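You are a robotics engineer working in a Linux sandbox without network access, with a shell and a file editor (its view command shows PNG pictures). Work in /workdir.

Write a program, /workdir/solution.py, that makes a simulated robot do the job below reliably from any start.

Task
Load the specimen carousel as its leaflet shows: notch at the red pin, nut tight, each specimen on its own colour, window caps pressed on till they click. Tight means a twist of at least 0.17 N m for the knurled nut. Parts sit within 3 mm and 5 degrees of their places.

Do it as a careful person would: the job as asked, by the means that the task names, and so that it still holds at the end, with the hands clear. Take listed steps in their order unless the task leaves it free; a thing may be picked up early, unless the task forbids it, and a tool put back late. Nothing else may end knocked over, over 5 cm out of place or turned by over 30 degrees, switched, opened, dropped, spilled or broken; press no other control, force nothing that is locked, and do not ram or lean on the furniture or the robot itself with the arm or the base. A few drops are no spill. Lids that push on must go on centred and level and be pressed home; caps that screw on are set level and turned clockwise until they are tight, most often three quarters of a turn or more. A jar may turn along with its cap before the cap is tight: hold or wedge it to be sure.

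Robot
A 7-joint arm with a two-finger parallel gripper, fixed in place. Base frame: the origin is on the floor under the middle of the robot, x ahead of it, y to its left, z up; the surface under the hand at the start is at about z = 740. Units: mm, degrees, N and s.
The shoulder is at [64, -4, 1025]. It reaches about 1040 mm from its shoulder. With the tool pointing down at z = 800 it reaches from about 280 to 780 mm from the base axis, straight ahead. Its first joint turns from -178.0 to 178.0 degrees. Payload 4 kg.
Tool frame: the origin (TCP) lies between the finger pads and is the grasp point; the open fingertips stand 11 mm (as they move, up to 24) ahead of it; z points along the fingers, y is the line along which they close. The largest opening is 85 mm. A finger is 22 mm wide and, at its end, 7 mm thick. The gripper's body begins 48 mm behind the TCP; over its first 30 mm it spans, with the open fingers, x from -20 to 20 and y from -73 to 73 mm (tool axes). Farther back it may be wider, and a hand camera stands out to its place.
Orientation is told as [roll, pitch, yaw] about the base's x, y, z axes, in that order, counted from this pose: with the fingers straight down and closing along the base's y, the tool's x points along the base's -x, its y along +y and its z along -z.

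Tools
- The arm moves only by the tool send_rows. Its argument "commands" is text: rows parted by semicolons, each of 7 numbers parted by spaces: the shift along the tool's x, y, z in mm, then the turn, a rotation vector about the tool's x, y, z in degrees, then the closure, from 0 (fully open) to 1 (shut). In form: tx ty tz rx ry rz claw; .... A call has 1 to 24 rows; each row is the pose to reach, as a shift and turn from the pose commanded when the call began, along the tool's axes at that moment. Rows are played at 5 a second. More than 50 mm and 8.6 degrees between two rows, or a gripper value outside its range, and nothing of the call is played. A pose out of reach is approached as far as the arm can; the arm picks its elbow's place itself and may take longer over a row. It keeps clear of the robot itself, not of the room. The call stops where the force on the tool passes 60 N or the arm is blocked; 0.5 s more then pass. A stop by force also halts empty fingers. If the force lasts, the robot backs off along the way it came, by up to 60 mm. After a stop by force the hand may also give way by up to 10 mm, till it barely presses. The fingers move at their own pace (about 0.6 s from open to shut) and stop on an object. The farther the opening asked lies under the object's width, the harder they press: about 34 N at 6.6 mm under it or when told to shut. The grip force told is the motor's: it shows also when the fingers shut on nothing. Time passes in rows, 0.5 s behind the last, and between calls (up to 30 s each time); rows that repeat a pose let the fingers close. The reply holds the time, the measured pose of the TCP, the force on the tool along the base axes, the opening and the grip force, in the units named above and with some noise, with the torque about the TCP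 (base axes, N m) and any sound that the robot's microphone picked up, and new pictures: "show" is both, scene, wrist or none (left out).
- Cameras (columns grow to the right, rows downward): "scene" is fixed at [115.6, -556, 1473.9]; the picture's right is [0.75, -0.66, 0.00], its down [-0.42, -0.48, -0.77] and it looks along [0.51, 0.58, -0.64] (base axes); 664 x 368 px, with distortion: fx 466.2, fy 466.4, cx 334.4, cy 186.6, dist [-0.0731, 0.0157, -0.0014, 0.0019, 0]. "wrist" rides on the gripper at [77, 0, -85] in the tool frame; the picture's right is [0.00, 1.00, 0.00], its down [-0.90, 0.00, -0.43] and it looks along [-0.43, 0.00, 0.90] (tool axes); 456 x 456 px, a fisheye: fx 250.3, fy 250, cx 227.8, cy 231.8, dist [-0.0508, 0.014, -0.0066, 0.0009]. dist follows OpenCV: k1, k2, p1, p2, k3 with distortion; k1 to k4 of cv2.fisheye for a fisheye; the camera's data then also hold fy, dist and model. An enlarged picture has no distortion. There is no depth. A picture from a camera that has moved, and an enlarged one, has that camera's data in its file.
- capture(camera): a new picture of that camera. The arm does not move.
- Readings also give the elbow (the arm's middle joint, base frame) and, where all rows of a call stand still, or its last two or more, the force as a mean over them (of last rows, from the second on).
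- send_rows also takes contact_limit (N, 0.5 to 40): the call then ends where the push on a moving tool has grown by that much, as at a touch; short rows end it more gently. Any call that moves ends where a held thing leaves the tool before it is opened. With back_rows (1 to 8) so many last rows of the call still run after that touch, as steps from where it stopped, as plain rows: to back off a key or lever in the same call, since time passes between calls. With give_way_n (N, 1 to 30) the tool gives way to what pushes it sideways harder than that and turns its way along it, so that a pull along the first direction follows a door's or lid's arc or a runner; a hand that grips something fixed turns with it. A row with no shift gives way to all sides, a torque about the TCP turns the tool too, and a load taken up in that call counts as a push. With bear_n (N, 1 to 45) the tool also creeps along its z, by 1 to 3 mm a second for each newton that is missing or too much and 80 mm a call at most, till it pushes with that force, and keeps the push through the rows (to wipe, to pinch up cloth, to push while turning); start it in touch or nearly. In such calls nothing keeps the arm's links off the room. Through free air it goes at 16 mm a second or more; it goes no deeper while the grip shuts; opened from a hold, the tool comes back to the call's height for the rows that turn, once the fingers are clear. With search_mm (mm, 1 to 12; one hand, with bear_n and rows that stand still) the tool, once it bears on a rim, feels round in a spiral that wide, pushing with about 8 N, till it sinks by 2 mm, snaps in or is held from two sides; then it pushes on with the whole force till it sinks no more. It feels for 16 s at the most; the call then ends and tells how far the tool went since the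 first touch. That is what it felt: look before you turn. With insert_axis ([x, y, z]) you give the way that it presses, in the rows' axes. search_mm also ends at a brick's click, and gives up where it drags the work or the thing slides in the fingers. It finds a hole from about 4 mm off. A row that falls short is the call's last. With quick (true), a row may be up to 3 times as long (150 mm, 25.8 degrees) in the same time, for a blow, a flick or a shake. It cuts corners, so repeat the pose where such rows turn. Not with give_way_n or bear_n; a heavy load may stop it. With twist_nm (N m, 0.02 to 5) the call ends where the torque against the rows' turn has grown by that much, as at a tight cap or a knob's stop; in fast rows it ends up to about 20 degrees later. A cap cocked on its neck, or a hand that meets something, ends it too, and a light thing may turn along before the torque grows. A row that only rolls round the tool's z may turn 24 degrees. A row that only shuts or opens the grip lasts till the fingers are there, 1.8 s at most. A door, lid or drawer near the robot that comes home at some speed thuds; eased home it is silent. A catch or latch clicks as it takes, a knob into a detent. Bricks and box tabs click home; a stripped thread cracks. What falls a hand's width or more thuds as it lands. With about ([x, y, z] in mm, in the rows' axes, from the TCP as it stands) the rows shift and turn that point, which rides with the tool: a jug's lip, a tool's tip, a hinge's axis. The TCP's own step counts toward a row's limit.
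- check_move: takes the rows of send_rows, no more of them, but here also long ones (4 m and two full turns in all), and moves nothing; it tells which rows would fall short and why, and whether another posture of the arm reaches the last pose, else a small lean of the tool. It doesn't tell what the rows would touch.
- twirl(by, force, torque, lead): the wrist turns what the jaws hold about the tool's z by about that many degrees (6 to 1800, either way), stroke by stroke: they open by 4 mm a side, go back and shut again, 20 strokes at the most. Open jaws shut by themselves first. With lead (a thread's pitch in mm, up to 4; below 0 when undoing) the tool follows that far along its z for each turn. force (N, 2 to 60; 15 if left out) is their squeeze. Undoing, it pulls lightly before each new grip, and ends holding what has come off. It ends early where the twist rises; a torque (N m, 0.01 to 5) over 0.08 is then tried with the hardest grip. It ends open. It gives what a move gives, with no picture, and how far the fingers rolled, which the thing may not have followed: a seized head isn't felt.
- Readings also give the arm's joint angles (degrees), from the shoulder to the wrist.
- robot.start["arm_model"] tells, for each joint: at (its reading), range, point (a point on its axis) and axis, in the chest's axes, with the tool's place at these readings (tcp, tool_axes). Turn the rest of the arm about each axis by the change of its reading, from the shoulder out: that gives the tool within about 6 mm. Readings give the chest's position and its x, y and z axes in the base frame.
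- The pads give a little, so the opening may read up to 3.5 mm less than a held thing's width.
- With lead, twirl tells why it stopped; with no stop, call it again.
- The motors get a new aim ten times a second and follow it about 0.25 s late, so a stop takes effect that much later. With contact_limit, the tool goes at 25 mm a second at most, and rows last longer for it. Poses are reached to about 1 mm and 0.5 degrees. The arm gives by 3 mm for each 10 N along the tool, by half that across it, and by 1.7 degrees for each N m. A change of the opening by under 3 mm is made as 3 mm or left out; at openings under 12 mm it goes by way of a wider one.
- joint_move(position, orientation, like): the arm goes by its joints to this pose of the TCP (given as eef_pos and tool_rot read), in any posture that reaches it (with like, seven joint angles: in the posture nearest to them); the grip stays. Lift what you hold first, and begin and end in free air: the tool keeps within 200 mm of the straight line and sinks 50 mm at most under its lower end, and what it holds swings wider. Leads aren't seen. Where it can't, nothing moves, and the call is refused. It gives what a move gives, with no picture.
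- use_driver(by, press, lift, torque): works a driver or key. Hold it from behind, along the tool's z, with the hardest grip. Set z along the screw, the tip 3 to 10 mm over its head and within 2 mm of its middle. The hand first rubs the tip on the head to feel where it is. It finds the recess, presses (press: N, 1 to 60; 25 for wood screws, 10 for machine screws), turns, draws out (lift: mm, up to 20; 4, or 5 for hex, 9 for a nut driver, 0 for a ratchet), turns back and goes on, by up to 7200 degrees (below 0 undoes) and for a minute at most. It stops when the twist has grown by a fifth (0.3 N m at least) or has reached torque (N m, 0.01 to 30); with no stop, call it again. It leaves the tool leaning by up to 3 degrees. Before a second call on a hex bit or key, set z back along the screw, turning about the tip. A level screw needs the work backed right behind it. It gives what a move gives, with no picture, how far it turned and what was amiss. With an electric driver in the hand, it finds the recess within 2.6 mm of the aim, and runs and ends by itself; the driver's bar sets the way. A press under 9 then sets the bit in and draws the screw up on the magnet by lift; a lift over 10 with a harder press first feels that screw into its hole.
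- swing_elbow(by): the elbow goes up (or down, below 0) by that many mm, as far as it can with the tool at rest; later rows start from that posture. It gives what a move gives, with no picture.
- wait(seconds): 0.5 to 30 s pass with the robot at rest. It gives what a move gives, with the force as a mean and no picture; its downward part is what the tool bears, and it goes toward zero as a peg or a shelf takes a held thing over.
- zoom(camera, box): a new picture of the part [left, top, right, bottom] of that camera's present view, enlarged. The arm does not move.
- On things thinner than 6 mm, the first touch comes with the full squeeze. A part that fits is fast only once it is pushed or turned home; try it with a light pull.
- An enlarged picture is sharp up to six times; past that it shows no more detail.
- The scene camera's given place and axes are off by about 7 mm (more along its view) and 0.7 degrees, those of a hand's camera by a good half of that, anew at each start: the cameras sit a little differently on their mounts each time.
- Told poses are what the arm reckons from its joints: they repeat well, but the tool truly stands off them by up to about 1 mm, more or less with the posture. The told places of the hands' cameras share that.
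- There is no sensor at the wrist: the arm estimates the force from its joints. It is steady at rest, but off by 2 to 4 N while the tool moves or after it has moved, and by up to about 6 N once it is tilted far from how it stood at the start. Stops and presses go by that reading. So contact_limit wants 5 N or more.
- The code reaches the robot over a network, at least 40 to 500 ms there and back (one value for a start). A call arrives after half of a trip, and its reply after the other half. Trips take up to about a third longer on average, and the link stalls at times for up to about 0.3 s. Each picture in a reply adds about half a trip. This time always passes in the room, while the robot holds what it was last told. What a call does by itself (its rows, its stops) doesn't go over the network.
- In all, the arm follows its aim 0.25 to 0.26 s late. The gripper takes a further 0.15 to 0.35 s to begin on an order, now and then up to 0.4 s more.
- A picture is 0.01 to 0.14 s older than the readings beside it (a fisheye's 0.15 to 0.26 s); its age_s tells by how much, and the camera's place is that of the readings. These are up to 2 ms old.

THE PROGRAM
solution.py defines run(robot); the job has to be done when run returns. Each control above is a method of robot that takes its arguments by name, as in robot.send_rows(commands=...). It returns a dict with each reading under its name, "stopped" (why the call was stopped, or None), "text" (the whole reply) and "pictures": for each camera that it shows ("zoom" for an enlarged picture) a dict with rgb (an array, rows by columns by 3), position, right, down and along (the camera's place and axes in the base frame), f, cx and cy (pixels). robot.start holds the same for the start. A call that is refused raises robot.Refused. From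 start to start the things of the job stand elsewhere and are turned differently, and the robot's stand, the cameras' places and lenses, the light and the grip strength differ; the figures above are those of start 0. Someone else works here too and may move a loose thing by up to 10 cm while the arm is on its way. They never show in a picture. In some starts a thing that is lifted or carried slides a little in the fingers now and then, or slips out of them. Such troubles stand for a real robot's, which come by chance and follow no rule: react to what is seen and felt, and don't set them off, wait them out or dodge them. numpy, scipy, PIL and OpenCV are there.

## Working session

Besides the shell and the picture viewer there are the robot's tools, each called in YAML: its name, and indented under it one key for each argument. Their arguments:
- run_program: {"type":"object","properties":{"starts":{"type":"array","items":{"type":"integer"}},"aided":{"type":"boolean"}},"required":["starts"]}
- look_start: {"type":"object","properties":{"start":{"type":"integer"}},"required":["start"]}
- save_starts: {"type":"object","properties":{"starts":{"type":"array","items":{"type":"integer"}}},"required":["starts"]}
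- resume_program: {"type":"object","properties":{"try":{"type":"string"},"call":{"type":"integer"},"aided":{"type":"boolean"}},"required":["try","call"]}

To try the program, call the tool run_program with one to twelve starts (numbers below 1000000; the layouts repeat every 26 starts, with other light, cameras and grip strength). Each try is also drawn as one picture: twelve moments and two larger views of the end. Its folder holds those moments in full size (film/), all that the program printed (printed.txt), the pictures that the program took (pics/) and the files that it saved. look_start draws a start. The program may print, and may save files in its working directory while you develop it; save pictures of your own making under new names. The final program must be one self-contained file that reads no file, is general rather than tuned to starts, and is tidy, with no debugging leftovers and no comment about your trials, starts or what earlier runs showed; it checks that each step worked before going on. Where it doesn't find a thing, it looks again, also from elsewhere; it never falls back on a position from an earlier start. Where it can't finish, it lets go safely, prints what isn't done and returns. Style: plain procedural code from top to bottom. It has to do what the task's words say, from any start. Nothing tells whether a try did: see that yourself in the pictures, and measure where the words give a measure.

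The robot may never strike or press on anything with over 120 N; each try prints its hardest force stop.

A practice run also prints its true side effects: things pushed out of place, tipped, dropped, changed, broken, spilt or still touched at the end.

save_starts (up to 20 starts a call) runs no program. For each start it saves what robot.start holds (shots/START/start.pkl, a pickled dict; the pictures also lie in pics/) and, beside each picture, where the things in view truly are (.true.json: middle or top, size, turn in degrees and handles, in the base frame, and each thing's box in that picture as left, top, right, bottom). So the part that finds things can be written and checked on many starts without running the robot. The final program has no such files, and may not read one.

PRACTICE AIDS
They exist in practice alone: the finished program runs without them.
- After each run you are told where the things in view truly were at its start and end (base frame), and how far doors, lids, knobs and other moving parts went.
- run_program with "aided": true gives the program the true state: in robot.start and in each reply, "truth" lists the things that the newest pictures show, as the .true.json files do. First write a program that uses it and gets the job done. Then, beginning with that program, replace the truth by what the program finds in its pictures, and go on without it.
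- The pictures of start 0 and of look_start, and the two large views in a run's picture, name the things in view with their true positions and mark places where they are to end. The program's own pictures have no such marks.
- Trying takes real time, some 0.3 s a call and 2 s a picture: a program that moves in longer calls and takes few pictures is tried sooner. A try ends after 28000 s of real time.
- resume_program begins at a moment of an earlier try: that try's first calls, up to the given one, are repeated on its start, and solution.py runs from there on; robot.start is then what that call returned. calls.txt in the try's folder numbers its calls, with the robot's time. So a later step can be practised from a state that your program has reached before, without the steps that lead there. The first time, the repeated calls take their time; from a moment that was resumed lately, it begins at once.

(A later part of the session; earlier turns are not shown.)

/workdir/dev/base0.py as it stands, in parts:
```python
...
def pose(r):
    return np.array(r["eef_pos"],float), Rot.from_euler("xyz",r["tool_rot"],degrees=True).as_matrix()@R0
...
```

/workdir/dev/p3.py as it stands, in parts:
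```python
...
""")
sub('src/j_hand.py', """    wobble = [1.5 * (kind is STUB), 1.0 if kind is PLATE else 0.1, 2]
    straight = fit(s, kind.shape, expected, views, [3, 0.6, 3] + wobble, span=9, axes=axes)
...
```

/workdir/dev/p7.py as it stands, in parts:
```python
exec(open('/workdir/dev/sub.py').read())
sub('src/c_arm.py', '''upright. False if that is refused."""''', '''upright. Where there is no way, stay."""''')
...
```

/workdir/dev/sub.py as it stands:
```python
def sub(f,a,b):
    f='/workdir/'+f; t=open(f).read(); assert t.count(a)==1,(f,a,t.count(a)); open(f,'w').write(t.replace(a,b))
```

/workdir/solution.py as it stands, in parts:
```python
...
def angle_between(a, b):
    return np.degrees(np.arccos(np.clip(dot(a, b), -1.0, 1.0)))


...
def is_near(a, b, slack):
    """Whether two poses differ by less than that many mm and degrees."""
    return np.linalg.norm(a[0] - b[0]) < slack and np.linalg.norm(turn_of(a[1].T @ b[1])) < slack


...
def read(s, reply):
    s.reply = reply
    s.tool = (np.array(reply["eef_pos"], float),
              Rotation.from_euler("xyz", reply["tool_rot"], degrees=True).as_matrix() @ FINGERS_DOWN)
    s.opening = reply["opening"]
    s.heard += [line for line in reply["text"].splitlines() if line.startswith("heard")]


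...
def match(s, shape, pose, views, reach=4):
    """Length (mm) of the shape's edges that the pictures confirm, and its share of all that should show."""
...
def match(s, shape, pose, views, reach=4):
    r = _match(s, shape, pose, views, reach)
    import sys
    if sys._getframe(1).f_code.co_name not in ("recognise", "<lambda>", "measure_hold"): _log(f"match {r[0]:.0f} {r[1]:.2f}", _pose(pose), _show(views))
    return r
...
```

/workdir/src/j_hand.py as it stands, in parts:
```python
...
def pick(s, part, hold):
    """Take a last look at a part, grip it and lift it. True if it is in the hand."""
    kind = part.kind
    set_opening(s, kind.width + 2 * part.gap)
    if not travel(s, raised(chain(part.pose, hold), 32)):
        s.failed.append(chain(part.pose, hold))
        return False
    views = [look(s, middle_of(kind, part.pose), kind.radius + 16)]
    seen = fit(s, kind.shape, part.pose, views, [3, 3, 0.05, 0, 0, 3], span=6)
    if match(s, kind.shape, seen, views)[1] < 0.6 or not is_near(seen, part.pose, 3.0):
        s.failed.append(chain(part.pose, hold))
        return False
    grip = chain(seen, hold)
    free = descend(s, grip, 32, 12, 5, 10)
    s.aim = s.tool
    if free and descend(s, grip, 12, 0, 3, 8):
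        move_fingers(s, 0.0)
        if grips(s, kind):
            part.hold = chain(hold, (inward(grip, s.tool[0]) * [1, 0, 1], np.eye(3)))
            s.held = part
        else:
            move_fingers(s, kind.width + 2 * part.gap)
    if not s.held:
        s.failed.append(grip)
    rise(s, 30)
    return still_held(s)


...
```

```bash
cd /workdir && cat src/d_cam.py src/e_fit.py
```

```text
# ---------------------------------------------------------------- cameras

def make_view(s, picture, on_hand=True):
    axes = Rotation.from_matrix(np.array([picture["right"], picture["down"], picture["along"]]).T).as_matrix()
    return SimpleNamespace(
        rgb=picture["rgb"], told=(np.array(picture["position"], float), axes), on_hand=on_hand,
        f=np.array([picture["f"], picture.get("fy", picture["f"])]), centre=np.array([picture["cx"], picture["cy"]]),
        model=picture.get("model"), dist=picture.get("dist"), tool=s.tool, opening=s.opening,
        hidden=None, smooth=None, maps=None)


def eye(s, view):
    """The camera's pose, with the hand camera's mounting error taken out."""
    return chain(view.told, s.mount) if view.on_hand else view.told


def to_pixels(view, local):
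    depth = np.maximum(local[..., 2:], 1e-3)
    flat = local[..., :2] / depth
    r = np.linalg.norm(flat, axis=-1, keepdims=True) + 1e-9
    if view.model == "fisheye":
        t = np.arctan(r)
        flat = flat / r * t * np.polyval([*view.dist[::-1], 1.0], t * t)
    elif view.model:
        flat = flat * np.polyval([view.dist[1], view.dist[0], 1.0], np.minimum(r * r, 1.5))
    return flat * view.f + view.centre


def project(s, view, points):
    return to_pixels(view, inward(eye(s, view), points))


def sample(image, pixels):
    """Interpolated values of an image at an (n, m, 2) array of pixels; 0 outside."""
    return cv2.remap(image, np.clip(pixels, -9, 3e4).astype(np.float32), None, cv2.INTER_LINEAR)


def disc(radius):
    return cv2.getStructuringElement(cv2.MORPH_ELLIPSE, (2 * radius + 1,) * 2)


def covered(s, view, solids):
    """The pixels that convex solids cover, with a little to spare."""
    mask = np.zeros(view.rgb.shape[:2], np.uint8)
    for solid in solids:
        pixels = np.clip(project(s, view, solid), -9999, 9999)
        cv2.fillConvexPoly(mask, cv2.convexHull(pixels.round().astype(np.int32)), 1)
    return cv2.dilate(mask, disc(4)) > 0


def hide(s, view, solids):
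    """Mark a picture's border, and what the solids cover in it, as not to be used."""
    view.hidden = np.pad(covered(s, view, solids)[5:-5, 5:-5], 5, constant_values=True)
    return view


def finger_solids(view):
    tip = fingertip(view.opening)
    return [brick(view.tool, 0, side * (view.opening / 2 + 7), 11, 7, tip - 45, tip) for side in (-1, 1)]


def zoom_box(s, middle, half):
    size = np.array(s.wrist.rgb.shape[1::-1])
    middle = np.clip(middle, half, size - half)
    box = [int(v) for v in (*(middle - half), *(middle + half))]
    view = make_view(s, s.robot.zoom(camera="wrist", box=box)["pictures"]["zoom"])
    return hide(s, view, finger_solids(view))


def look(s, point, radius):
    """An enlarged hand camera picture of a ball round a point."""
    local = inward(chain(chain(s.tool, (CAMERA_AT, CAMERA_AXES)), s.mount), point)
    half = int(np.clip(s.wrist.f[0] * radius / np.linalg.norm(local), 38, 125))
    return zoom_box(s, to_pixels(s.wrist, local), half)


def greenness(rgb):
    return 2 * rgb[..., 1] / (rgb[..., 0] + rgb[..., 2] + 1)


def rough_board(s, views):
    """Match the dark board and the coloured table round it. Gives the board's pose."""
    step = 5.0
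    xs, ys = np.arange(-700, 1300, step), np.arange(-1200, 1200, step)
    grid = np.stack(np.meshgrid(xs, ys, [TABLE_Z + BOARD_THICK], indexing="ij"), -1)[:, :, 0]
    dark, green = np.zeros((2, len(xs), len(ys)), np.float32)
    for view in views:
        flat = sample(view.rgb, project(s, view, grid)).astype(np.float32)
        tint = greenness(flat)
        grey = np.ptp(flat, axis=2) < 0.25 * flat.max(axis=2)
        green = np.maximum(green, tint > 1.16)
        dark = np.maximum(dark, grey & (tint < 1.1) & (flat[..., 1] > 35) & (flat[..., 1] < 135))
    offsets = np.stack(np.meshgrid(*[np.arange(-400, 401, step)] * 2, indexing="ij"), -1)
    best = (-np.inf, None)
    for angle in np.arange(-90, 90, 1.5):
        outside = beyond_board(offsets @ yaw(angle)[:2, :2])
        inner, rim = outside < 0, (outside >= 0) & (outside < 30)
        template = (inner / inner.sum() - rim / rim.sum()).astype(np.float32) / 2
        scores = cv2.matchTemplate(dark - green, template, cv2.TM_CCORR)
        i, j = np.unravel_index(scores.argmax(), scores.shape)
        if scores[i, j] > best[0]:
            middle = grid[i, j] + [400, 400, 0]
            facing = angle if abs(wrap(angle - bearing(middle))) < 90 else wrap(angle + 180)
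            best = (scores[i, j], (middle, yaw(facing)))
    return best[1]


# ---------------------------------------------------------------- fitting shapes to pictures

def in_sight(tubes, points, camera):
    """Which points no tube hides from the camera; all in the tubes' frame."""
    x, y, radius, bore, bottom, top = tubes.T
    ray = camera - points + 1e-6
    dx, dy, square = points[:, :1] - x, points[:, 1:2] - y, ray[:, :1] ** 2 + ray[:, 1:2] ** 2
    nearest = -(dx * ray[:, :1] + dy * ray[:, 1:2]) / square
    miss = dx ** 2 + dy ** 2 - nearest ** 2 * square
    outer = np.sqrt(np.maximum((radius - 0.15) ** 2 - miss, 0) / square)
    inner = np.sqrt(np.maximum((bore + 0.15) ** 2 * (bore > 0) - miss, 0) / square)
    a, b = (bottom + 0.05 - points[:, 2:]) / ray[:, 2:], (top - 0.05 - points[:, 2:]) / ray[:, 2:]
    first = np.maximum(np.maximum(np.minimum(a, b), nearest - outer), 0)
    last = np.minimum(np.maximum(a, b), nearest + outer)
    return ~((first < last) & ((first < nearest - inner) | (last > nearest + inner))).any(axis=1)


def outline(s, view, shape, pose):
    """A shape's visible edges: points in space, pixels, normals in the picture, lengths, pixels to the mm."""
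    camera = eye(s, view)
    seen_from = inward(pose, camera[0])
    x, y, radius, z, side = shape.flanks.T
    dx, dy = seen_from[0] - x, seen_from[1] - y
    angle = np.arctan2(dy, dx) + side * np.arccos(np.minimum(radius / np.hypot(dx, dy + 1e-9), 1))
    points = np.vstack([shape.points, np.c_[x + radius * np.cos(angle), y + radius * np.sin(angle), z]])
    steps = np.vstack([shape.steps, np.tile(shape.spacing * UP, (len(z), 1))])
    keep = in_sight(shape.tubes, points, seen_from)
    points, steps = outward(pose, points[keep]), steps[keep] @ pose[1].T
    if shape.loose and (tubes := seated_tubes(s)):
        walls = np.array([tube for tube in tubes if tube[5] > tube[4]])
        keep = in_sight(walls, inward(s.carousel, points), inward(s.carousel, camera[0]))
        points, steps = points[keep], steps[keep]
    local = inward(camera, points)
    pixels = to_pixels(view, local)
    run = to_pixels(view, local + 0.1 * steps @ camera[1]) - pixels + 1e-9
    scale = view.f[0] / np.maximum(local[:, 2], 1.0)
    column, row = np.clip(pixels, 0, np.array(view.hidden.shape[::-1]) - 1).astype(int).T
    keep = ~view.hidden[row, column]
    return (points[keep], pixels[keep], unit(run[keep]) @ [[0, 1], [-1, 0]],
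            (10 * np.linalg.norm(run, axis=1) / scale)[keep], scale[keep])


def smoothed(view):
    """The picture with its dark tones stretched and its grain taken out."""
    if view.smooth is None:
        view.smooth = cv2.GaussianBlur(np.sqrt(view.rgb.astype(np.float32) + 4) * 20, (0, 0), 1.0)
    return view.smooth


def edge_maps(view):
    """For each of 12 directions, where a picture at a third of its size has an edge that faces that way."""
    if view.maps is None:
        small = cv2.resize(smoothed(view), None, fx=1 / 3, fy=1 / 3, interpolation=cv2.INTER_AREA)
        slope = (cv2.Scharr(small, -1, 1, 0) + 1j * cv2.Scharr(small, -1, 0, 1)) / 32
        tensor = (slope ** 2).sum(axis=2)
        size = np.abs(tensor)
        strength = size / (size + 25.0)
        maps = [strength * np.maximum(np.cos(np.angle(tensor) - k * np.pi / 6), 0) ** 3 for k in range(12)]
        view.maps = np.array([np.pad(cv2.GaussianBlur(cv2.dilate(m, None) + m, (0, 0), 0.8) / 2, 60) for m in maps],
                             np.float32)
    return view.maps


def best_shift(view, pixels, normals, lengths, span):
    """Slide an outline over the picture by up to `span` pixels. Gives the best score and its shift."""
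    half = int(min(span / 3 + 1, 59))
    windows = np.lib.stride_tricks.sliding_window_view(edge_maps(view), (2 * half + 1,) * 2, axis=(1, 2))
    facing = np.round(np.arctan2(normals[:, 1], normals[:, 0]) * 12 / np.pi).astype(int) % 12
    column, row = (np.round((pixels - 1) / 3).astype(int) + 60 - half).T
    scores = np.tensordot(lengths.astype(np.float32), windows[facing, row, column], 1)
    i, j = np.unravel_index(scores.argmax(), scores.shape)
    return scores[i, j] - 0.4 * lengths.sum(), 3.0 * (np.array([j, i]) - half)


def edges_across(view, pixels, normals, reach):
    """Offset (pixels) and clearness (0 to 1) of the likeliest edge within `reach` pixels along each normal."""
    offsets = np.arange(-reach - 1.5, reach + 1.6, 0.5)
    line = pixels[:, None] + normals[:, None] * offsets[:, None]
    beside = 1.5 * normals[:, None, ::-1] * [1, -1]
    profile = sum(sample(smoothed(view), line + k * beside) for k in (-1, 0, 1)) / 3
    slope = np.linalg.norm(profile[:, 4:] - profile[:, :-4], axis=2) / 2
    offsets = offsets[3:-3]
    before, at, after = slope[:, :-2], slope[:, 1:-1], slope[:, 2:]
    merit = np.where((at > before) & (at >= after), np.sqrt(at), 0) * (1 - 0.7 * (offsets / reach) ** 2)
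    pick = np.arange(len(pixels)), merit.argmax(axis=1)
    shift = 0.25 * (before - after)[pick] / np.minimum((before + after - 2 * at)[pick], -1e-6)
    return offsets[pick[1]] + np.clip(shift, -0.5, 0.5), np.clip(at[pick] / 3.0 - 0.5, 0, 1) * (merit[pick] > 0)


def evidence(s, view, shape, pose, reach, whole=False):
    """Edge points, their pull in space, how far off the picture has them (mm), how sure that is, their lengths.

    Each point looks for its own edge within `reach` pixels, or the `whole` outline slides that many mm.
    """
    points, pixels, normals, lengths, scale = outline(s, view, shape, pose)
    if not len(points):
        return points, points, lengths, lengths, lengths
    camera = eye(s, view)
    local = inward(camera, points)
    pull = np.c_[normals, -(normals * local[:, :2]).sum(axis=1) / local[:, 2]] @ camera[1].T
    if whole:
        shift = best_shift(view, pixels, normals, lengths, reach * scale.mean())[1] / scale.mean()
        own = fit(s, shape, (pose[0] + camera[1][:, :2] @ shift, pose[1]), [view], [6, 6, 6, 0, 0, 0], (12, 9, 6))
        return points, pull, pull @ (own[0] - pose[0]), np.full(len(points), 1.0), lengths
    offsets, clear = edges_across(view, pixels, normals, reach)
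    sure = clear / (1 + (3 * offsets / reach) ** 2) / (0.1 + (reach / scale / 3) ** 2)
    return points, pull, offsets / scale, sure, lengths


def nudged(pose, middle, step):
    """A pose shifted by step[0] and turned about `middle` by step[1]."""
    spin = turn(step[1])
    return (pose[0] - middle) @ spin.T + middle + step[0], spin @ pose[1]


def fit_together(s, things, reaches, span=0.0, axes=np.eye(3), calibrate=False):
    """Move things, each (shape, pose, views, play), onto their edges in the views. Gives the poses.

    `play` is how far a thing may stray, as shifts along and turns about the axes. With `span` the outlines
    first slide as a whole. With `calibrate` the hand camera's mounting is fitted along with them.
    """
    poses = [thing[1] for thing in things]
    plays = [thing[3] for thing in things] + [MOUNT_PLAY * calibrate]
    stiffness = np.maximum(np.concatenate(plays), 1e-4) ** -2.0
    total = np.zeros(len(stiffness))
    total[-6:] = calibrate * np.r_[s.mount[0], turn_of(s.mount[1])]
    for reach, whole in [(span, True)] * bool(span) + [(reach, False) for reach in reaches]:
        normal, target, middles = np.diag(stiffness), -stiffness * total, []
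        for k, (shape, _, views, _) in enumerate(things):
            middles.append(outward(poses[k], shape.tubes[:, 5].max() / 2 * UP))
            for view in views:
                camera = eye(s, view)
                points, pull, gaps, sure, lengths = evidence(s, view, shape, poses[k], reach, whole)
                rows = np.zeros((len(points), len(total)))
                rows[:, 6 * k:6 * k + 6] = np.c_[pull @ axes, np.radians(np.cross(points - middles[k], pull)) @ axes]
                rows[:, -6:] = -np.c_[pull @ camera[1], np.radians(np.cross(points - camera[0], pull)) @ camera[1]]
                weights = sure * np.minimum(lengths, 1.5)
                normal += rows.T @ (rows * weights[:, None])
                target += rows.T @ (gaps * weights)
        step = np.linalg.solve(normal, target)
        total += step
        poses = [nudged(pose, middle, own.reshape(2, 3) @ axes.T)
                 for pose, middle, own in zip(poses, middles, step.reshape(-1, 6))]
        s.mount = chain(s.mount, (step[-6:-3], turn(step[-3:])))
    return poses


def fit(s, shape, pose, views, play, reaches=(12, 9, 6, 4, 4), **options):
    return fit_together(s, [(shape, pose, views, play)], reaches, **options)[0]


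def match(s, shape, pose, views, reach=4):
    """Length (mm) of the shape's edges that the pictures confirm, and its share of all that should show."""
    found = expected = 0.0
    for view in views:
        _, pixels, normals, lengths, _ = outline(s, view, shape, pose)
        if len(pixels):
            offsets, clear = edges_across(view, pixels, normals, reach)
            found += (lengths * clear * (1 - 0.5 * (offsets / reach) ** 2)).sum()
            expected += lengths.sum()
    return found, found / max(expected, 1.0)


def merit(found, share):
    """Confirmed edges count for a pose, and missing ones against it."""
    return found * (1 - 0.55 / max(share, 0.01))
```

```bash
cd /workdir && cat src/f_find.py src/g_look.py; cat dev/build.py dev/dbg.py
```

```text
# ---------------------------------------------------------------- finding things

def paint_gaps(rgb, names):
    """How unlike each named paint the colours are; light and shade count for little."""
    own = np.log(np.asarray(rgb, np.float32) + 12)
    gaps = []
    for name in names:
        gap = own - np.log(np.float32(PAINTS[name]) + 12)
        gaps.append(np.sqrt(np.maximum((gap ** 2).sum(axis=-1) - 0.9 * gap.sum(axis=-1) ** 2 / 3, 0)))
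    return np.stack(gaps, -1)


def board_points(s, view, z):
    """For each pixel of an enlarged picture, where its ray meets the height z of the board's frame."""
    camera = chain(inverse(s.board), eye(s, view))
    pixels = np.stack(np.meshgrid(*map(np.arange, view.rgb.shape[1::-1])), -1)
    rays = np.dstack([(pixels - view.centre) / view.f, np.ones(pixels.shape[:2])]) @ camera[1].T
    return camera[0] + rays * (z - camera[0][2]) / np.minimum(rays[..., 2:], -0.05)


def measure_light(s, views):
    """The gain that gives the board its known grey."""
    greys = [view.rgb[beyond_board(board_points(s, view, 0.0)) < 0] for view in views]
    s.gain = np.float32(PAINTS["board"] / np.median(np.vstack(greys), axis=0))


def paints_of(s, view):
    """The name of the nearest paint for each pixel. The board and the table tell how the picture was exposed."""
    rgb, on_board = cv2.GaussianBlur(view.rgb, (0, 0), 1.0) * s.gain, beyond_board(board_points(s, view, 0.0)) < 0
    ratios = rgb[..., 1] / np.where(on_board, PAINTS["board"][1], PAINTS["table"][1])
    exposure = np.median(np.append(ratios[on_board | (greenness(rgb) > 1.16)], 1.0))
    return np.array(list(PAINTS))[paint_gaps(rgb / exposure, PAINTS).argmin(axis=2)]


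def leaflet_foot(s, views):
    """For each y of the map, the x up to which the bare table shows before the leaflets."""
    xs, ys = np.arange(BOARD_HALF[0], 240.0), np.arange(-BOARD_HALF[1], BOARD_HALF[1])
    grid = outward(s.board, np.stack(np.meshgrid(xs, ys, [-BOARD_THICK], indexing="ij"), -1)[:, :, 0])
    bare = np.any([greenness(sample(view.rgb * s.gain, project(s, view, grid))) > 1.15 for view in views], axis=0)
    bare = cv2.morphologyEx(np.uint8(bare), cv2.MORPH_OPEN, np.ones((3, 45)))
    foot = np.where(bare, xs[:, None], xs[0]).max(axis=0)
    return np.interp(MAP_Y, ys, cv2.erode(cv2.dilate(foot[None], np.ones((1, 51))), np.ones((1, 91)))[0])


def table_top(points, paints):
    """The part of a picture that shows the table or what is on it."""
    bare = cv2.erode(np.uint8((paints == "table") | (beyond_board(points) < 0)), disc(5))
    if bare.any():
        cv2.fillConvexPoly(bare, cv2.convexHull(cv2.findNonZero(bare)), 1)
    return bare > 0


def find_spots(s, views, known):
    """What shows on the board and the table besides fixtures and known parts, largest first; shadows included."""
    fixtures, spots = fixture_solids(s), []
    explained = fixtures[:2] + [solid for part in known for solid in part_solids(part.kind, part.pose)]
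    for view in views:
        points, paints = board_points(s, view, 6.0), paints_of(s, view)
        pale, dark = np.isin(paints, ["white", "steel"]), paints == "black"
        shown = ~np.isin(paints, ["table", "board"]) & ~(covered(s, view, fixtures) & (pale | dark))
        shown &= ~(covered(s, view, [brick(s.board, *LABEL, 0, 0)]) & pale)
        shown &= ~covered(s, view, explained)
        shown &= ~view.hidden & (points[..., 0] < np.interp(points[..., 1], MAP_Y, s.leaflets) - 8)
        shown &= table_top(points, paints)
        coloured = shown & ~dark
        shown = cv2.morphologyEx(shown.astype(np.uint8), cv2.MORPH_CLOSE, disc(2))
        for contour in cv2.findContours(shown, cv2.RETR_CCOMP, cv2.CHAIN_APPROX_SIMPLE)[0]:
            if cv2.contourArea(contour) < 2500:
                cv2.drawContours(shown, [contour], 0, 1, -1)
        size = cv2.GaussianBlur(cv2.distanceTransform(shown, cv2.DIST_L2, 5), (0, 0), 1.5)
        for i, j in np.argwhere((size > 3.0) & (size == cv2.dilate(size, disc(6)))):
            middle = outward(s.board, points[i, j])
            radius = size[i, j] * inward(eye(s, view), middle)[2] / view.f[0]
            half = int(size[i, j])
            dull = coloured[max(i - half, 0):i + half, max(j - half, 0):j + half].mean() < 0.15
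            if radius > 6.0 or not dull:
                spots.append(SimpleNamespace(at=middle, radius=radius, faint=dull or radius < 4))
    kept = []
    for spot in sorted(spots, key=lambda spot: -spot.radius):
        if all(np.linalg.norm(spot.at - other.at) > other.radius + 6 for other in kept):
            kept.append(spot)
    return kept


def recognise(s, kinds, near, views):
    """Kinds and poses that explain the edges near a point, as (merit, share, kind, pose), the best first."""
    results = []
    for kind in kinds:
        ranked = []
        for axes in kind.turns:
            pose = pose_about(kind, near, axes)
            score = 0.0
            for view in views:
                _, pixels, normals, lengths, scale = outline(s, view, kind.shape, pose)
                if len(pixels):
                    score += best_shift(view, pixels, normals, lengths, kind.span * scale.mean())[0]
            ranked.append((score, pose))
        best = sorted(ranked, key=lambda entry: -entry[0])[:12 if kind is PLATE else 5]
        play = [6, 6, 6, 10, 10, 10]
        poses = [fit(s, kind.shape, pose, views, play, span=kind.span) for _, pose in ranked[:2] + best]
        poses += [fit(s, kind.shape, upside_down(kind, pose), views, play) for pose in poses if kind is not PLATE]
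        for pose in poses:
            found, share = match(s, kind.shape, pose, views)
            results.append((merit(found, share), share, kind, pose))
    return sorted(results, key=lambda entry: -entry[0])


def tones_of(s, views, kind, pose):
    """How unlike each of its kind's colours a part looks. Bare brass shows its colour only where the light falls."""
    body = drum(pose, 0, 0, 0.45 * kind.width, *kind.band)
    pixels = np.vstack([view.rgb[covered(s, view, [body])] for view in views])
    return np.percentile(paint_gaps(pixels * s.gain, kind.colours), 8 if "brass" in kind.colours else 35, axis=0)


def ring_pixels(s, views, pose, radius, z):
    """The colours that the pictures show along a ring round a pose's axis."""
    return np.vstack([sample(view.rgb, project(s, view, outward(pose, ring(radius, z)))[None])[0] for view in views])


def specimen_contrast(s, views, pose):
    """How much the middle of a mount's top face stands out from its rim; None if no picture shows that face."""
    facing = [view for view in views if angle_between(unit(inward(pose, eye(s, view)[0])), UP) < 65]
    if not facing:
        return None
    middle, rim = [np.log(np.median(ring_pixels(s, facing, pose, r, MOUNT.height), axis=0) + 12) for r in (2.0, 9.5)]
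    return np.linalg.norm(middle - rim)


def right_way_up(s, views, pose):
    """A mount's outline is the same both ways up: its top is the end that carries the specimen."""
    choices = [pose, upside_down(MOUNT, pose)]
    contrasts = [specimen_contrast(s, views, choice) for choice in choices]
    return choices[np.argmax([0.35 if contrast is None else contrast for contrast in contrasts])]


def height_over_floor(s, kind, pose):
    """How far a part's lowest point is above the board or table under its middle."""
    floor = -BOARD_THICK * (beyond_board(inward(s.board, middle_of(kind, pose))) > 0)
    return inward(s.board, np.vstack(part_solids(kind, pose)))[:, 2].min() - floor


def at_rest(s, views, kind, pose):
    """A pose that is nearly square on the board or table, made exactly so."""
    square = 90.0 * round(tilt_of(pose) / 90)
    axis = pose[1][:, 2]
    correction = turn(unit(np.cross(UP, axis) + 1e-9) * (square - tilt_of(pose)))
    level = pose_about(kind, middle_of(kind, pose), correction @ pose[1])
    lift = height_over_floor(s, kind, level)
    if abs(square - tilt_of(pose)) > 8 or abs(lift) > 2.5:
        return pose
    return fit(s, kind.shape, raised(level, -lift), views, [3, 3, 0, 0, 0, 5], (6, 4, 4))


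def could_rest(s, kind, pose):
    """Whether a part can be at a pose: not in the air, and not inside something else, such as a socket."""
    corners = inward(s.board, np.vstack(part_solids(kind, pose)))
    if (corners[:, 2] + BOARD_THICK * (beyond_board(corners) > -3)).min() < -4.0:
        return False
    points = outward(pose, kind.filling)
    on_board = inward(s.board, points)
    buried = on_board[:, 2] < under(relief(s, []), on_board) - 1.0
    if seated_tubes(s):
        buried |= within(seated_tubes(s), inward(s.carousel, points), 0.3)
    return buried.mean() < 0.15 and (on_board[:, 2] - under(grown(relief(s, s.parts), 1), on_board)).min() < 3.0


def identify(s, kinds, near, views):
    """The part that the pictures show near a point, or None."""
    for worth, share, kind, pose in recognise(s, kinds, near, views):
        if share > 0.7 and worth > 8.0:
            pose = at_rest(s, views, kind, right_way_up(s, views, pose) if kind is MOUNT else pose)
            tones = tones_of(s, views, kind, pose)
            if tones.min() < 0.4 and could_rest(s, kind, pose):
                return SimpleNamespace(kind=kind, pose=pose, tones=tones, hold=None, gap=None, seated=False)
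    return None
# ---------------------------------------------------------------- looking about

RAYS = unit(np.array([[-0.45, 0, 0.893], [-0.26, 0, 0.966], [-0.42, 0.375, 0.83], [-0.42, -0.375, 0.83]]))
VIEW_AXES = np.array([turn([*polar(lean, side), 0]) @ tool_axes(heading) for heading in range(0, 360, 15)
                      for lean, side in [(0, 0)] + [(lean, side) for lean in (15, 30) for side in range(0, 360, 45)]])
SURVEYS = [[(-130, 0), (-130, 250), (70, 250), (70, 0), (70, -250), (-130, -250)],
           [(-60, -135), (-60, 135), (60, 135), (60, 400), (-200, 400), (-260, 135), (-260, -135), (-200, -400),
            (60, -400), (60, -135)]]


def look_from(s, point, radius, directions, distance=165.0):
    """Enlarged pictures of a point from about these (heading, tilt) directions, as far as the arm gets there."""
    axes, rays = np.repeat(VIEW_AXES, len(RAYS), axis=0), np.tile(RAYS, (len(VIEW_AXES), 1))
    sights = np.einsum("nij,nj->ni", axes, rays)
    tools = (point - axes @ CAMERA_AT - distance * sights, axes)
    costs = strain(s, tools) + angle_between(axes[..., 2], -UP) / 20 + (radius > 40) * 10 * np.abs(rays[:, 1])
    roomy, hand, views = roomy_relief(s), hand_points(85.0), []
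    set_opening(s, 85.0)
    for direction in directions:
        roll = np.abs(posture(s, tools)[6] - posture(s, s.aim)[6])
        total = costs + roll / 70 + angle_between(-sights, slanted(*direction)) / 5
        order = np.argsort(total)[:min(150, np.isfinite(total).sum())]
        order = order[headroom(s, roomy, hand, (tools[0][order], axes[order])) > 0]
        if len(order) and travel(s, (tools[0][order[0]], axes[order[0]])):
            views.append(look(s, point, radius))
    return views


def survey(s, stops):
    """Pictures straight down from above these points of the board's frame."""
    axes, views = tool_axes(bearing(s.board[1][:, 0]), 10.0), []
    set_opening(s, 85.0)
    for x, y in stops:
        if travel(s, within_reach(s, (outward(s.board, [x, y, 330]) - axes @ CAMERA_AT, axes))):
            views.append(zoom_box(s, s.wrist.centre - [0, 72], 105))
    return views


def find_stand(s):
    """Find the board and the stand, and with them how the hand camera sits. Gives the survey, or None."""
    level = [20, 20, 0, 0, 0, 3]
    views = [make_view(s, s.robot.start["pictures"]["scene"], False)]
    for _ in range(3):
        s.mount = (np.zeros(3), np.eye(3))
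        s.board = s.stand = rough_board(s, views)
        s.leaflets = np.full(len(MAP_Y), BOARD_HALF[0])
        withdraw(s)
        views = survey(s, SURVEYS[0])
        s.board = s.stand = fit(s, BOARD, rough_board(s, views), views, level, (20, 20, 14, 10, 8, 6))
        ahead = bearing(s.board[1][:, 0])
        close = look_from(s, outward(s.board, 25 * UP), 85, [(ahead - 90, 26), (ahead, 3), (ahead + 90, 26)], 200)
        stand = fit(s, STAND, s.board, close, [20, 20, 0, 0, 0, 0.3], (6, 4, 3), span=25, calibrate=True)
        board = fit(s, BOARD, (stand[0], s.board[1]), views, level, (9, 6, 4))
        s.board, s.stand = fit_together(s, [(BOARD, board, views, level), (STAND, stand, close, level)],
                                        (9, 9, 6, 6, 4, 4, 3, 3), calibrate=True)
        if match(s, STAND, s.stand, close)[1] > 0.8:
            measure_light(s, views)
            s.leaflets = leaflet_foot(s, views)
            return views
        views.append(make_view(s, s.robot.capture(camera="scene")["pictures"]["scene"], False))
    return None


def view_place(s, near, radius, distance):
    ahead = bearing(s.board[1][:, 0])
    side = 55 if inward(s.board, s.aim[0])[1] > inward(s.board, near)[1] else -55
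    return look_from(s, near, radius, [(ahead + side, 28), (ahead - side, 28)], distance)


def inspect(s, kinds, near):
    """Look at a place from two sides, and at a part that isn't upright also toward its ends. Gives it, or None."""
    radius, distance = (78, 200) if kinds[0] is PLATE else (34, 165)
    views = view_place(s, near, radius, distance)
    part = identify(s, kinds, near, views) if views else None
    if part and tilt_of(part.pose) > 8:
        near, heading = middle_of(part.kind, part.pose), bearing(part.pose[1][:, 2])
        views += look_from(s, near, radius, [(heading, 42), (heading + 180, 42)], distance)
        part = identify(s, [part.kind], near, views)
    return part


def is_missing(s, kind):
    return sum(part.kind is kind for part in s.parts) < len(kind.colours)


def distance_to(part, point):
    return np.linalg.norm((middle_of(part.kind, part.pose) - point)[:2])


def is_new(s, part):
    middle = middle_of(part.kind, part.pose)
    return all(other.kind is not part.kind or distance_to(other, middle) > 8 for other in s.parts)


def add_part(s, kinds, near):
    """Inspect a place and note the part that is there, if it is a new one."""
    part = inspect(s, kinds, near)
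    if part and is_new(s, part):
        s.parts.append(part)
        return True
    return False


def take_stock(s, views):
    """Bring the list of loose parts into line with a survey."""
    spots = find_spots(s, views, [part for part in s.parts if part.seated])
    for part in list(s.parts):
        if not part.seated and all(distance_to(part, spot.at) > 14 for spot in spots):
            s.parts = all_but(s, part)
            add_part(s, [part.kind], middle_of(part.kind, part.pose))
    for spot in sorted(spots, key=lambda spot: (spot.radius < 35, spot.faint, -inward(s.board, spot.at)[1])):
        kinds = [kind for kind in KINDS if is_missing(s, kind) and (kind is PLATE) == (spot.radius > 35)]
        if kinds and all(distance_to(part, spot.at) > part.kind.radius + 6 for part in s.parts):
            add_part(s, kinds, spot.at + 3 * UP)


def landing(s, kind, point):
    """About where the middle of a part comes to rest if it falls from a point."""
    point = inward(s.board, point)
    return outward(s.board, [*point[:2], min(point[2], under(relief(s, s.parts), point) + kind.height / 2)])


def mesh(kind, radius):
    """Level points within a radius, so close together that no part of a kind can hide between them."""
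    ticks = np.arange(-6, 7) * 1.44 * kind.span
    return np.array([(x, y, 0) for x in ticks for y in ticks if np.hypot(x, y) < radius])


def comb(s, kind, places, views):
    """Try a kind's shape at each of these places, for parts that the colours don't give away."""
    for place in places:
        part = is_missing(s, kind) and identify(s, [kind], landing(s, kind, place + 60 * UP), views)
        if part and is_new(s, part):
            add_part(s, [kind], middle_of(kind, part.pose))


def search(s, kind):
    """Look all over the table, on the stand and at the holders till no part of a kind is missing."""
    if is_missing(s, kind):
        take_stock(s, survey(s, SURVEYS[1]))
    if is_missing(s, kind):
        comb(s, kind, outward(s.stand, mesh(kind, 84)), view_carousel(s))
    for x, y in HOLDERS + [(LABEL[0], LABEL[1] + along) for along in (-40, 0, 40)]:
        if is_missing(s, kind) and kind is STUB:
            views = view_place(s, outward(s.board, [x, y, 8]), 34, 165)
            comb(s, kind, outward(s.board, mesh(kind, 20) + [x, y, 0]), views)
    if is_missing(s, kind):
        take_stock(s, survey(s, SURVEYS[0]))

import sys,glob
parts=sorted(glob.glob('/workdir/src/*.py'))
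open('/workdir/solution.py','w').write('\n\n\n'.join(open(f).read().strip('\n') for f in parts+sys.argv[1:])+'\n')


# ================= debugging (not part of the final program)
import pickle as _pk, time as _time, traceback as _tb
_D = SimpleNamespace(f=None, depth=0, s=None, views=[], truth={}, events=[], last_share=None)
np.set_printoptions(precision=1, suppress=True, linewidth=250)
def _log(*a):
    t = _D.s.reply["t"] if _D.s is not None and hasattr(_D.s, "reply") else 0
    print(f"{t:7.1f} " + "  " * _D.depth + " ".join(str(x) for x in a), file=_D.f, flush=True)
def _pose(p):
    s = _D.s
    return f"b{inward(s.board, p[0])} tilt {tilt_of(p):.1f}@{bearing(p[1][:,2]):.0f}"
def _show(x):
    if isinstance(x, SimpleNamespace):
        if hasattr(x, "robot"): return ""
        if hasattr(x, "band"): return x.name
        if hasattr(x, "tones"): return f"<{x.kind.name} {x.kind.colours[int(np.argmin(x.tones))]} {min(x.tones):.2f} {_pose(x.pose)}{_terr(x.kind, x.pose)}>"
        if hasattr(x, "colour"): return f"seat({x.kind.name} {x.kind.colours[x.colour]})"
        if hasattr(x, "final"): return f"goal(final={x.final} entry={x.entry} drop={x.drop} {_pose(x.pose)})"
        if hasattr(x, "at"): return f"spot(r{x.radius:.0f} {inward(_D.s.board, x.at)[:2].round()})"
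        if hasattr(x, "rgb"): return f"v{getattr(x, 'n', '?')}"
        return "ns"
    if isinstance(x, tuple) and len(x) == 2 and np.shape(x[1]) == (3, 3): return f"({np.array(x[0])} lean {angle_between(x[1][:,2], -UP):.0f})"
    if isinstance(x, (list, tuple)): return "[" + " ".join(_show(y) for y in x[:16]) + "]"
    if isinstance(x, (float, np.floating)): return f"{x:.2f}"
    return "array" if isinstance(x, np.ndarray) and x.size > 9 else str(x)
_NAMES = {'mount': 'polished mount', 'nut': 'knurled nut', 'stub': 'tall stub', 'cap': 'window cap', 'plate': 'carousel plate'}
def _terr(kind, pose):
    T = [t for t in _D.truth if t['name'] == _NAMES[kind.name]]
    if not T: return ""
    m = middle_of(kind, pose); t = min(T, key=lambda t: np.linalg.norm(m - t['centre']))
    return f" err{m - t['centre']} ttilt {t['tilt']}"
def _wrap(name, pre=True, event=None):
    f = globals()[name]
    def g(*a, **k):
        if a and hasattr(a[0], "robot"): _D.s = a[0]
        args = " ".join(_show(x) for x in a)
        if pre: _log(name, args)
        _D.depth += 1; t0 = _time.process_time()
        try: r = f(*a, **k)
        finally: _D.depth -= 1
        _log("=" if pre else name + " " + args + " ->", _show(r), f"({name})" if pre else "", f"{_time.process_time()-t0:.0f}cpu" if _time.process_time()-t0 > 3 else "")
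        if event and event(r): _D.events.append(f"{_D.s.reply['t']:.0f}:{name}({' '.join(x.kind.name for x in a if hasattr(x,'kind')) or (_D.s.held.kind.name if _D.s.held else '')})")
        return r
    globals()[name] = g
_no = lambda r: not r
for _n in "find_stand take_stock inspect carry measure_hold final_check".split(): _wrap(_n)
for _n in "pick put insert tighten press confirm".split(): _wrap(_n, event=_no)
for _n in "find_again set_aside drag best_spin free_up".split(): _wrap(_n, event=lambda r: True)
_wrap("survey"); _wrap("comb"); _wrap("has_room", False, _no); _wrap("looks_home", False, _no); _wrap("withdraw", False, lambda r: not _D.s.tool[0][2] > 1000 or abs(_D.s.reply["joint angles"][4]) > 20); _wrap("read_seats", False)
_fs = find_spots
def find_spots(s, views, known):
    r = _fs(s, views, known); _log("spots", " ".join(_show(x) for x in r[:30])); return r
_nm = next_move
def next_move(s, part, pose, seat, stops=2):
    r = _nm(s, part, pose, seat, stops)
    if stops == 2:
        _log("plan", f"{r[0]:.1f}", _show(r[3]), *([] if r[3] is None else ["pitch", round(angle_between(r[1][1][:, 2], -UP)), "inhand", inward(r[1], np.mean(part.kind.band) * UP), "j", posture(s, chain(pose, r[1])).round(), posture(s, chain(r[2], r[1])).round()]))
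    return r
_match = match
def match(s, shape, pose, views, reach=4):
    r = _match(s, shape, pose, views, reach)
    import sys
    if sys._getframe(1).f_code.co_name not in ("recognise", "<lambda>", "measure_hold"): _log(f"match {r[0]:.0f} {r[1]:.2f}", _pose(pose), _show(views))
    return r
_mh = measure_hold
def measure_hold(s):
    h = s.held.hold; k = s.held.kind; before = inward(s.tool, middle_of(k, pose_in_hand(s))); p0 = pose_in_hand(s)
    r, slid = _mh(s)
    p1 = pose_in_hand(s); hid = r.hidden; hide(s, r, []); sh = _match(s, k.shape, p1, [r])[1]; r.hidden = hid
    r.copy.held = (k.name, p0, p1)
    _log("hold shift", (inward(s.tool, middle_of(k, p1)) - before).round(2).tolist(), "turn", turn_of(p1[1] @ p0[1].T) @ s.tool[1], f"share {sh:.2f}", _terr(k, p1), "SLID" * bool(slid))
    if slid: _D.events.append(f"{s.reply['t']:.0f}:slid({k.name})")
    return r, slid
_mc = measure_carousel
def measure_carousel(s, views):
    p = s.carousel; _mc(s, views)
    _log("carousel shift", (s.carousel[0] - p[0]).round(2).tolist(), f"yaw {turn_of(s.carousel[1] @ p[1].T)[2]:.2f}", "at", inward(s.stand, s.carousel[0]), "share %.0f %.2f" % _match(s, make_shape(seated_tubes(s), NOTCH, 2.0), s.carousel, views))
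_zb = zoom_box
def zoom_box(s, middle, half):
    v = _zb(s, middle, half); v.n = _D.n - 1; c = SimpleNamespace(**vars(v)); c.hidden = None; c.rgb = cv2.imencode(".png", v.rgb)[1]; v.copy = c; _D.views.append(c); return v
class _Rb:
    def __init__(self, r): self.r = r; self.start = r.start; self.Refused = r.Refused
    def __getattr__(self, k):
        f = getattr(self.r, k)
        def g(**kw):
            r = f(**kw); _D.n += 1
            if r.get("truth"): _D.truth = r["truth"]
            keys = ("t:", "eef_pos", "tool_rot", "force:", "ft_torque", "opening", "finger_force", "joint angles", "elbow", "chest", "joints allow", "mean force", "truth")
            extra = " | ".join(l for l in r["text"].split("\n") if not l.startswith(keys))
            opts = {a: b for a, b in kw.items() if a != "commands"}
            if k != "zoom" and (opts or extra or r.get("stopped")) and "eef_pos" in r:
                _log(f"#{_D.n-1}", k, opts if k != "joint_move" else "", "p", r["eef_pos"], "F", r["force"], "open", r["opening"], "q", np.round(r["joint angles"]).astype(int).tolist(), extra[:260].replace("; the commanded pose now lies on the row's line, as far along as the tool got", "").replace("the force on the tool changed by as much as was asked", "touch"))
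            if "heard" in extra and "snap" not in extra or r.get("stopped") and "as much as was asked" not in r["stopped"] and k != "twirl" and "search_mm" not in kw: _D.events.append(f"{r['t']:.0f}:{extra[:70]}")
            if "search_mm" in kw: _D.events.append(f"{r['t']:.0f}:search({_D.s.held.kind.name})")
            return r
        return g
_glide = glide
def glide(s, poses):
    r = _glide(s, poses)
    if not r: _log("glide failed", f"#{_D.n-1}", _show(poses[-1]), _show(s.tool), s.reply["joint angles"], s.reply["stopped"])
    return r
_run = run
def run(robot):
    _D.f = open("trace.txt", "w"); _D.n = 2; _D.events = []; _D.views = []; _D.depth = 0
    try: _run(_Rb(robot))
    except Exception: print(_tb.format_exc()[-900:]); _log(_tb.format_exc())
    s = _D.s
    print(f"t={s.reply['t']:.0f}", "; ".join(_D.events).replace("stopped in row", "row").replace("; the commanded pose is", "").replace("the held thing left the tool", "left")[:900])
    _pk.dump(dict(views=_D.views, **{k: getattr(s, k, None) for k in ("mount", "board", "stand", "gain", "leaflets", "carousel")}), open("log.pkl", "wb"))
```

```bash
cd /workdir && cp -r src dev/src_022 && python - <<'E'
exec(open('/workdir/dev/sub.py').read())
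sub('src/j_hand.py', """    if match(s, kind.shape, seen, views)[1] < 0.6 or not is_near(seen, part.pose, 3.0):
""", """    moved = np.linalg.norm(seen[0] - part.pose[0]) > 3.0 or angle_between(seen[1][:, 2], part.pose[1][:, 2]) > 3.0
    if moved or match(s, kind.shape, seen, views)[1] < 0.6:
""")
E
python dev/build.py && python -c "
import ast,sys
src=open('solution.py').read(); ast.parse(src)
print(len(src.splitlines()), max(len(l) for l in src.splitlines()))
" && python -m pyflakes solution.py; grep -n "_D\b\|inject\|pickle\|open(" solution.py
```

```text
1685 120
python3.13: No module named pyflakes
```

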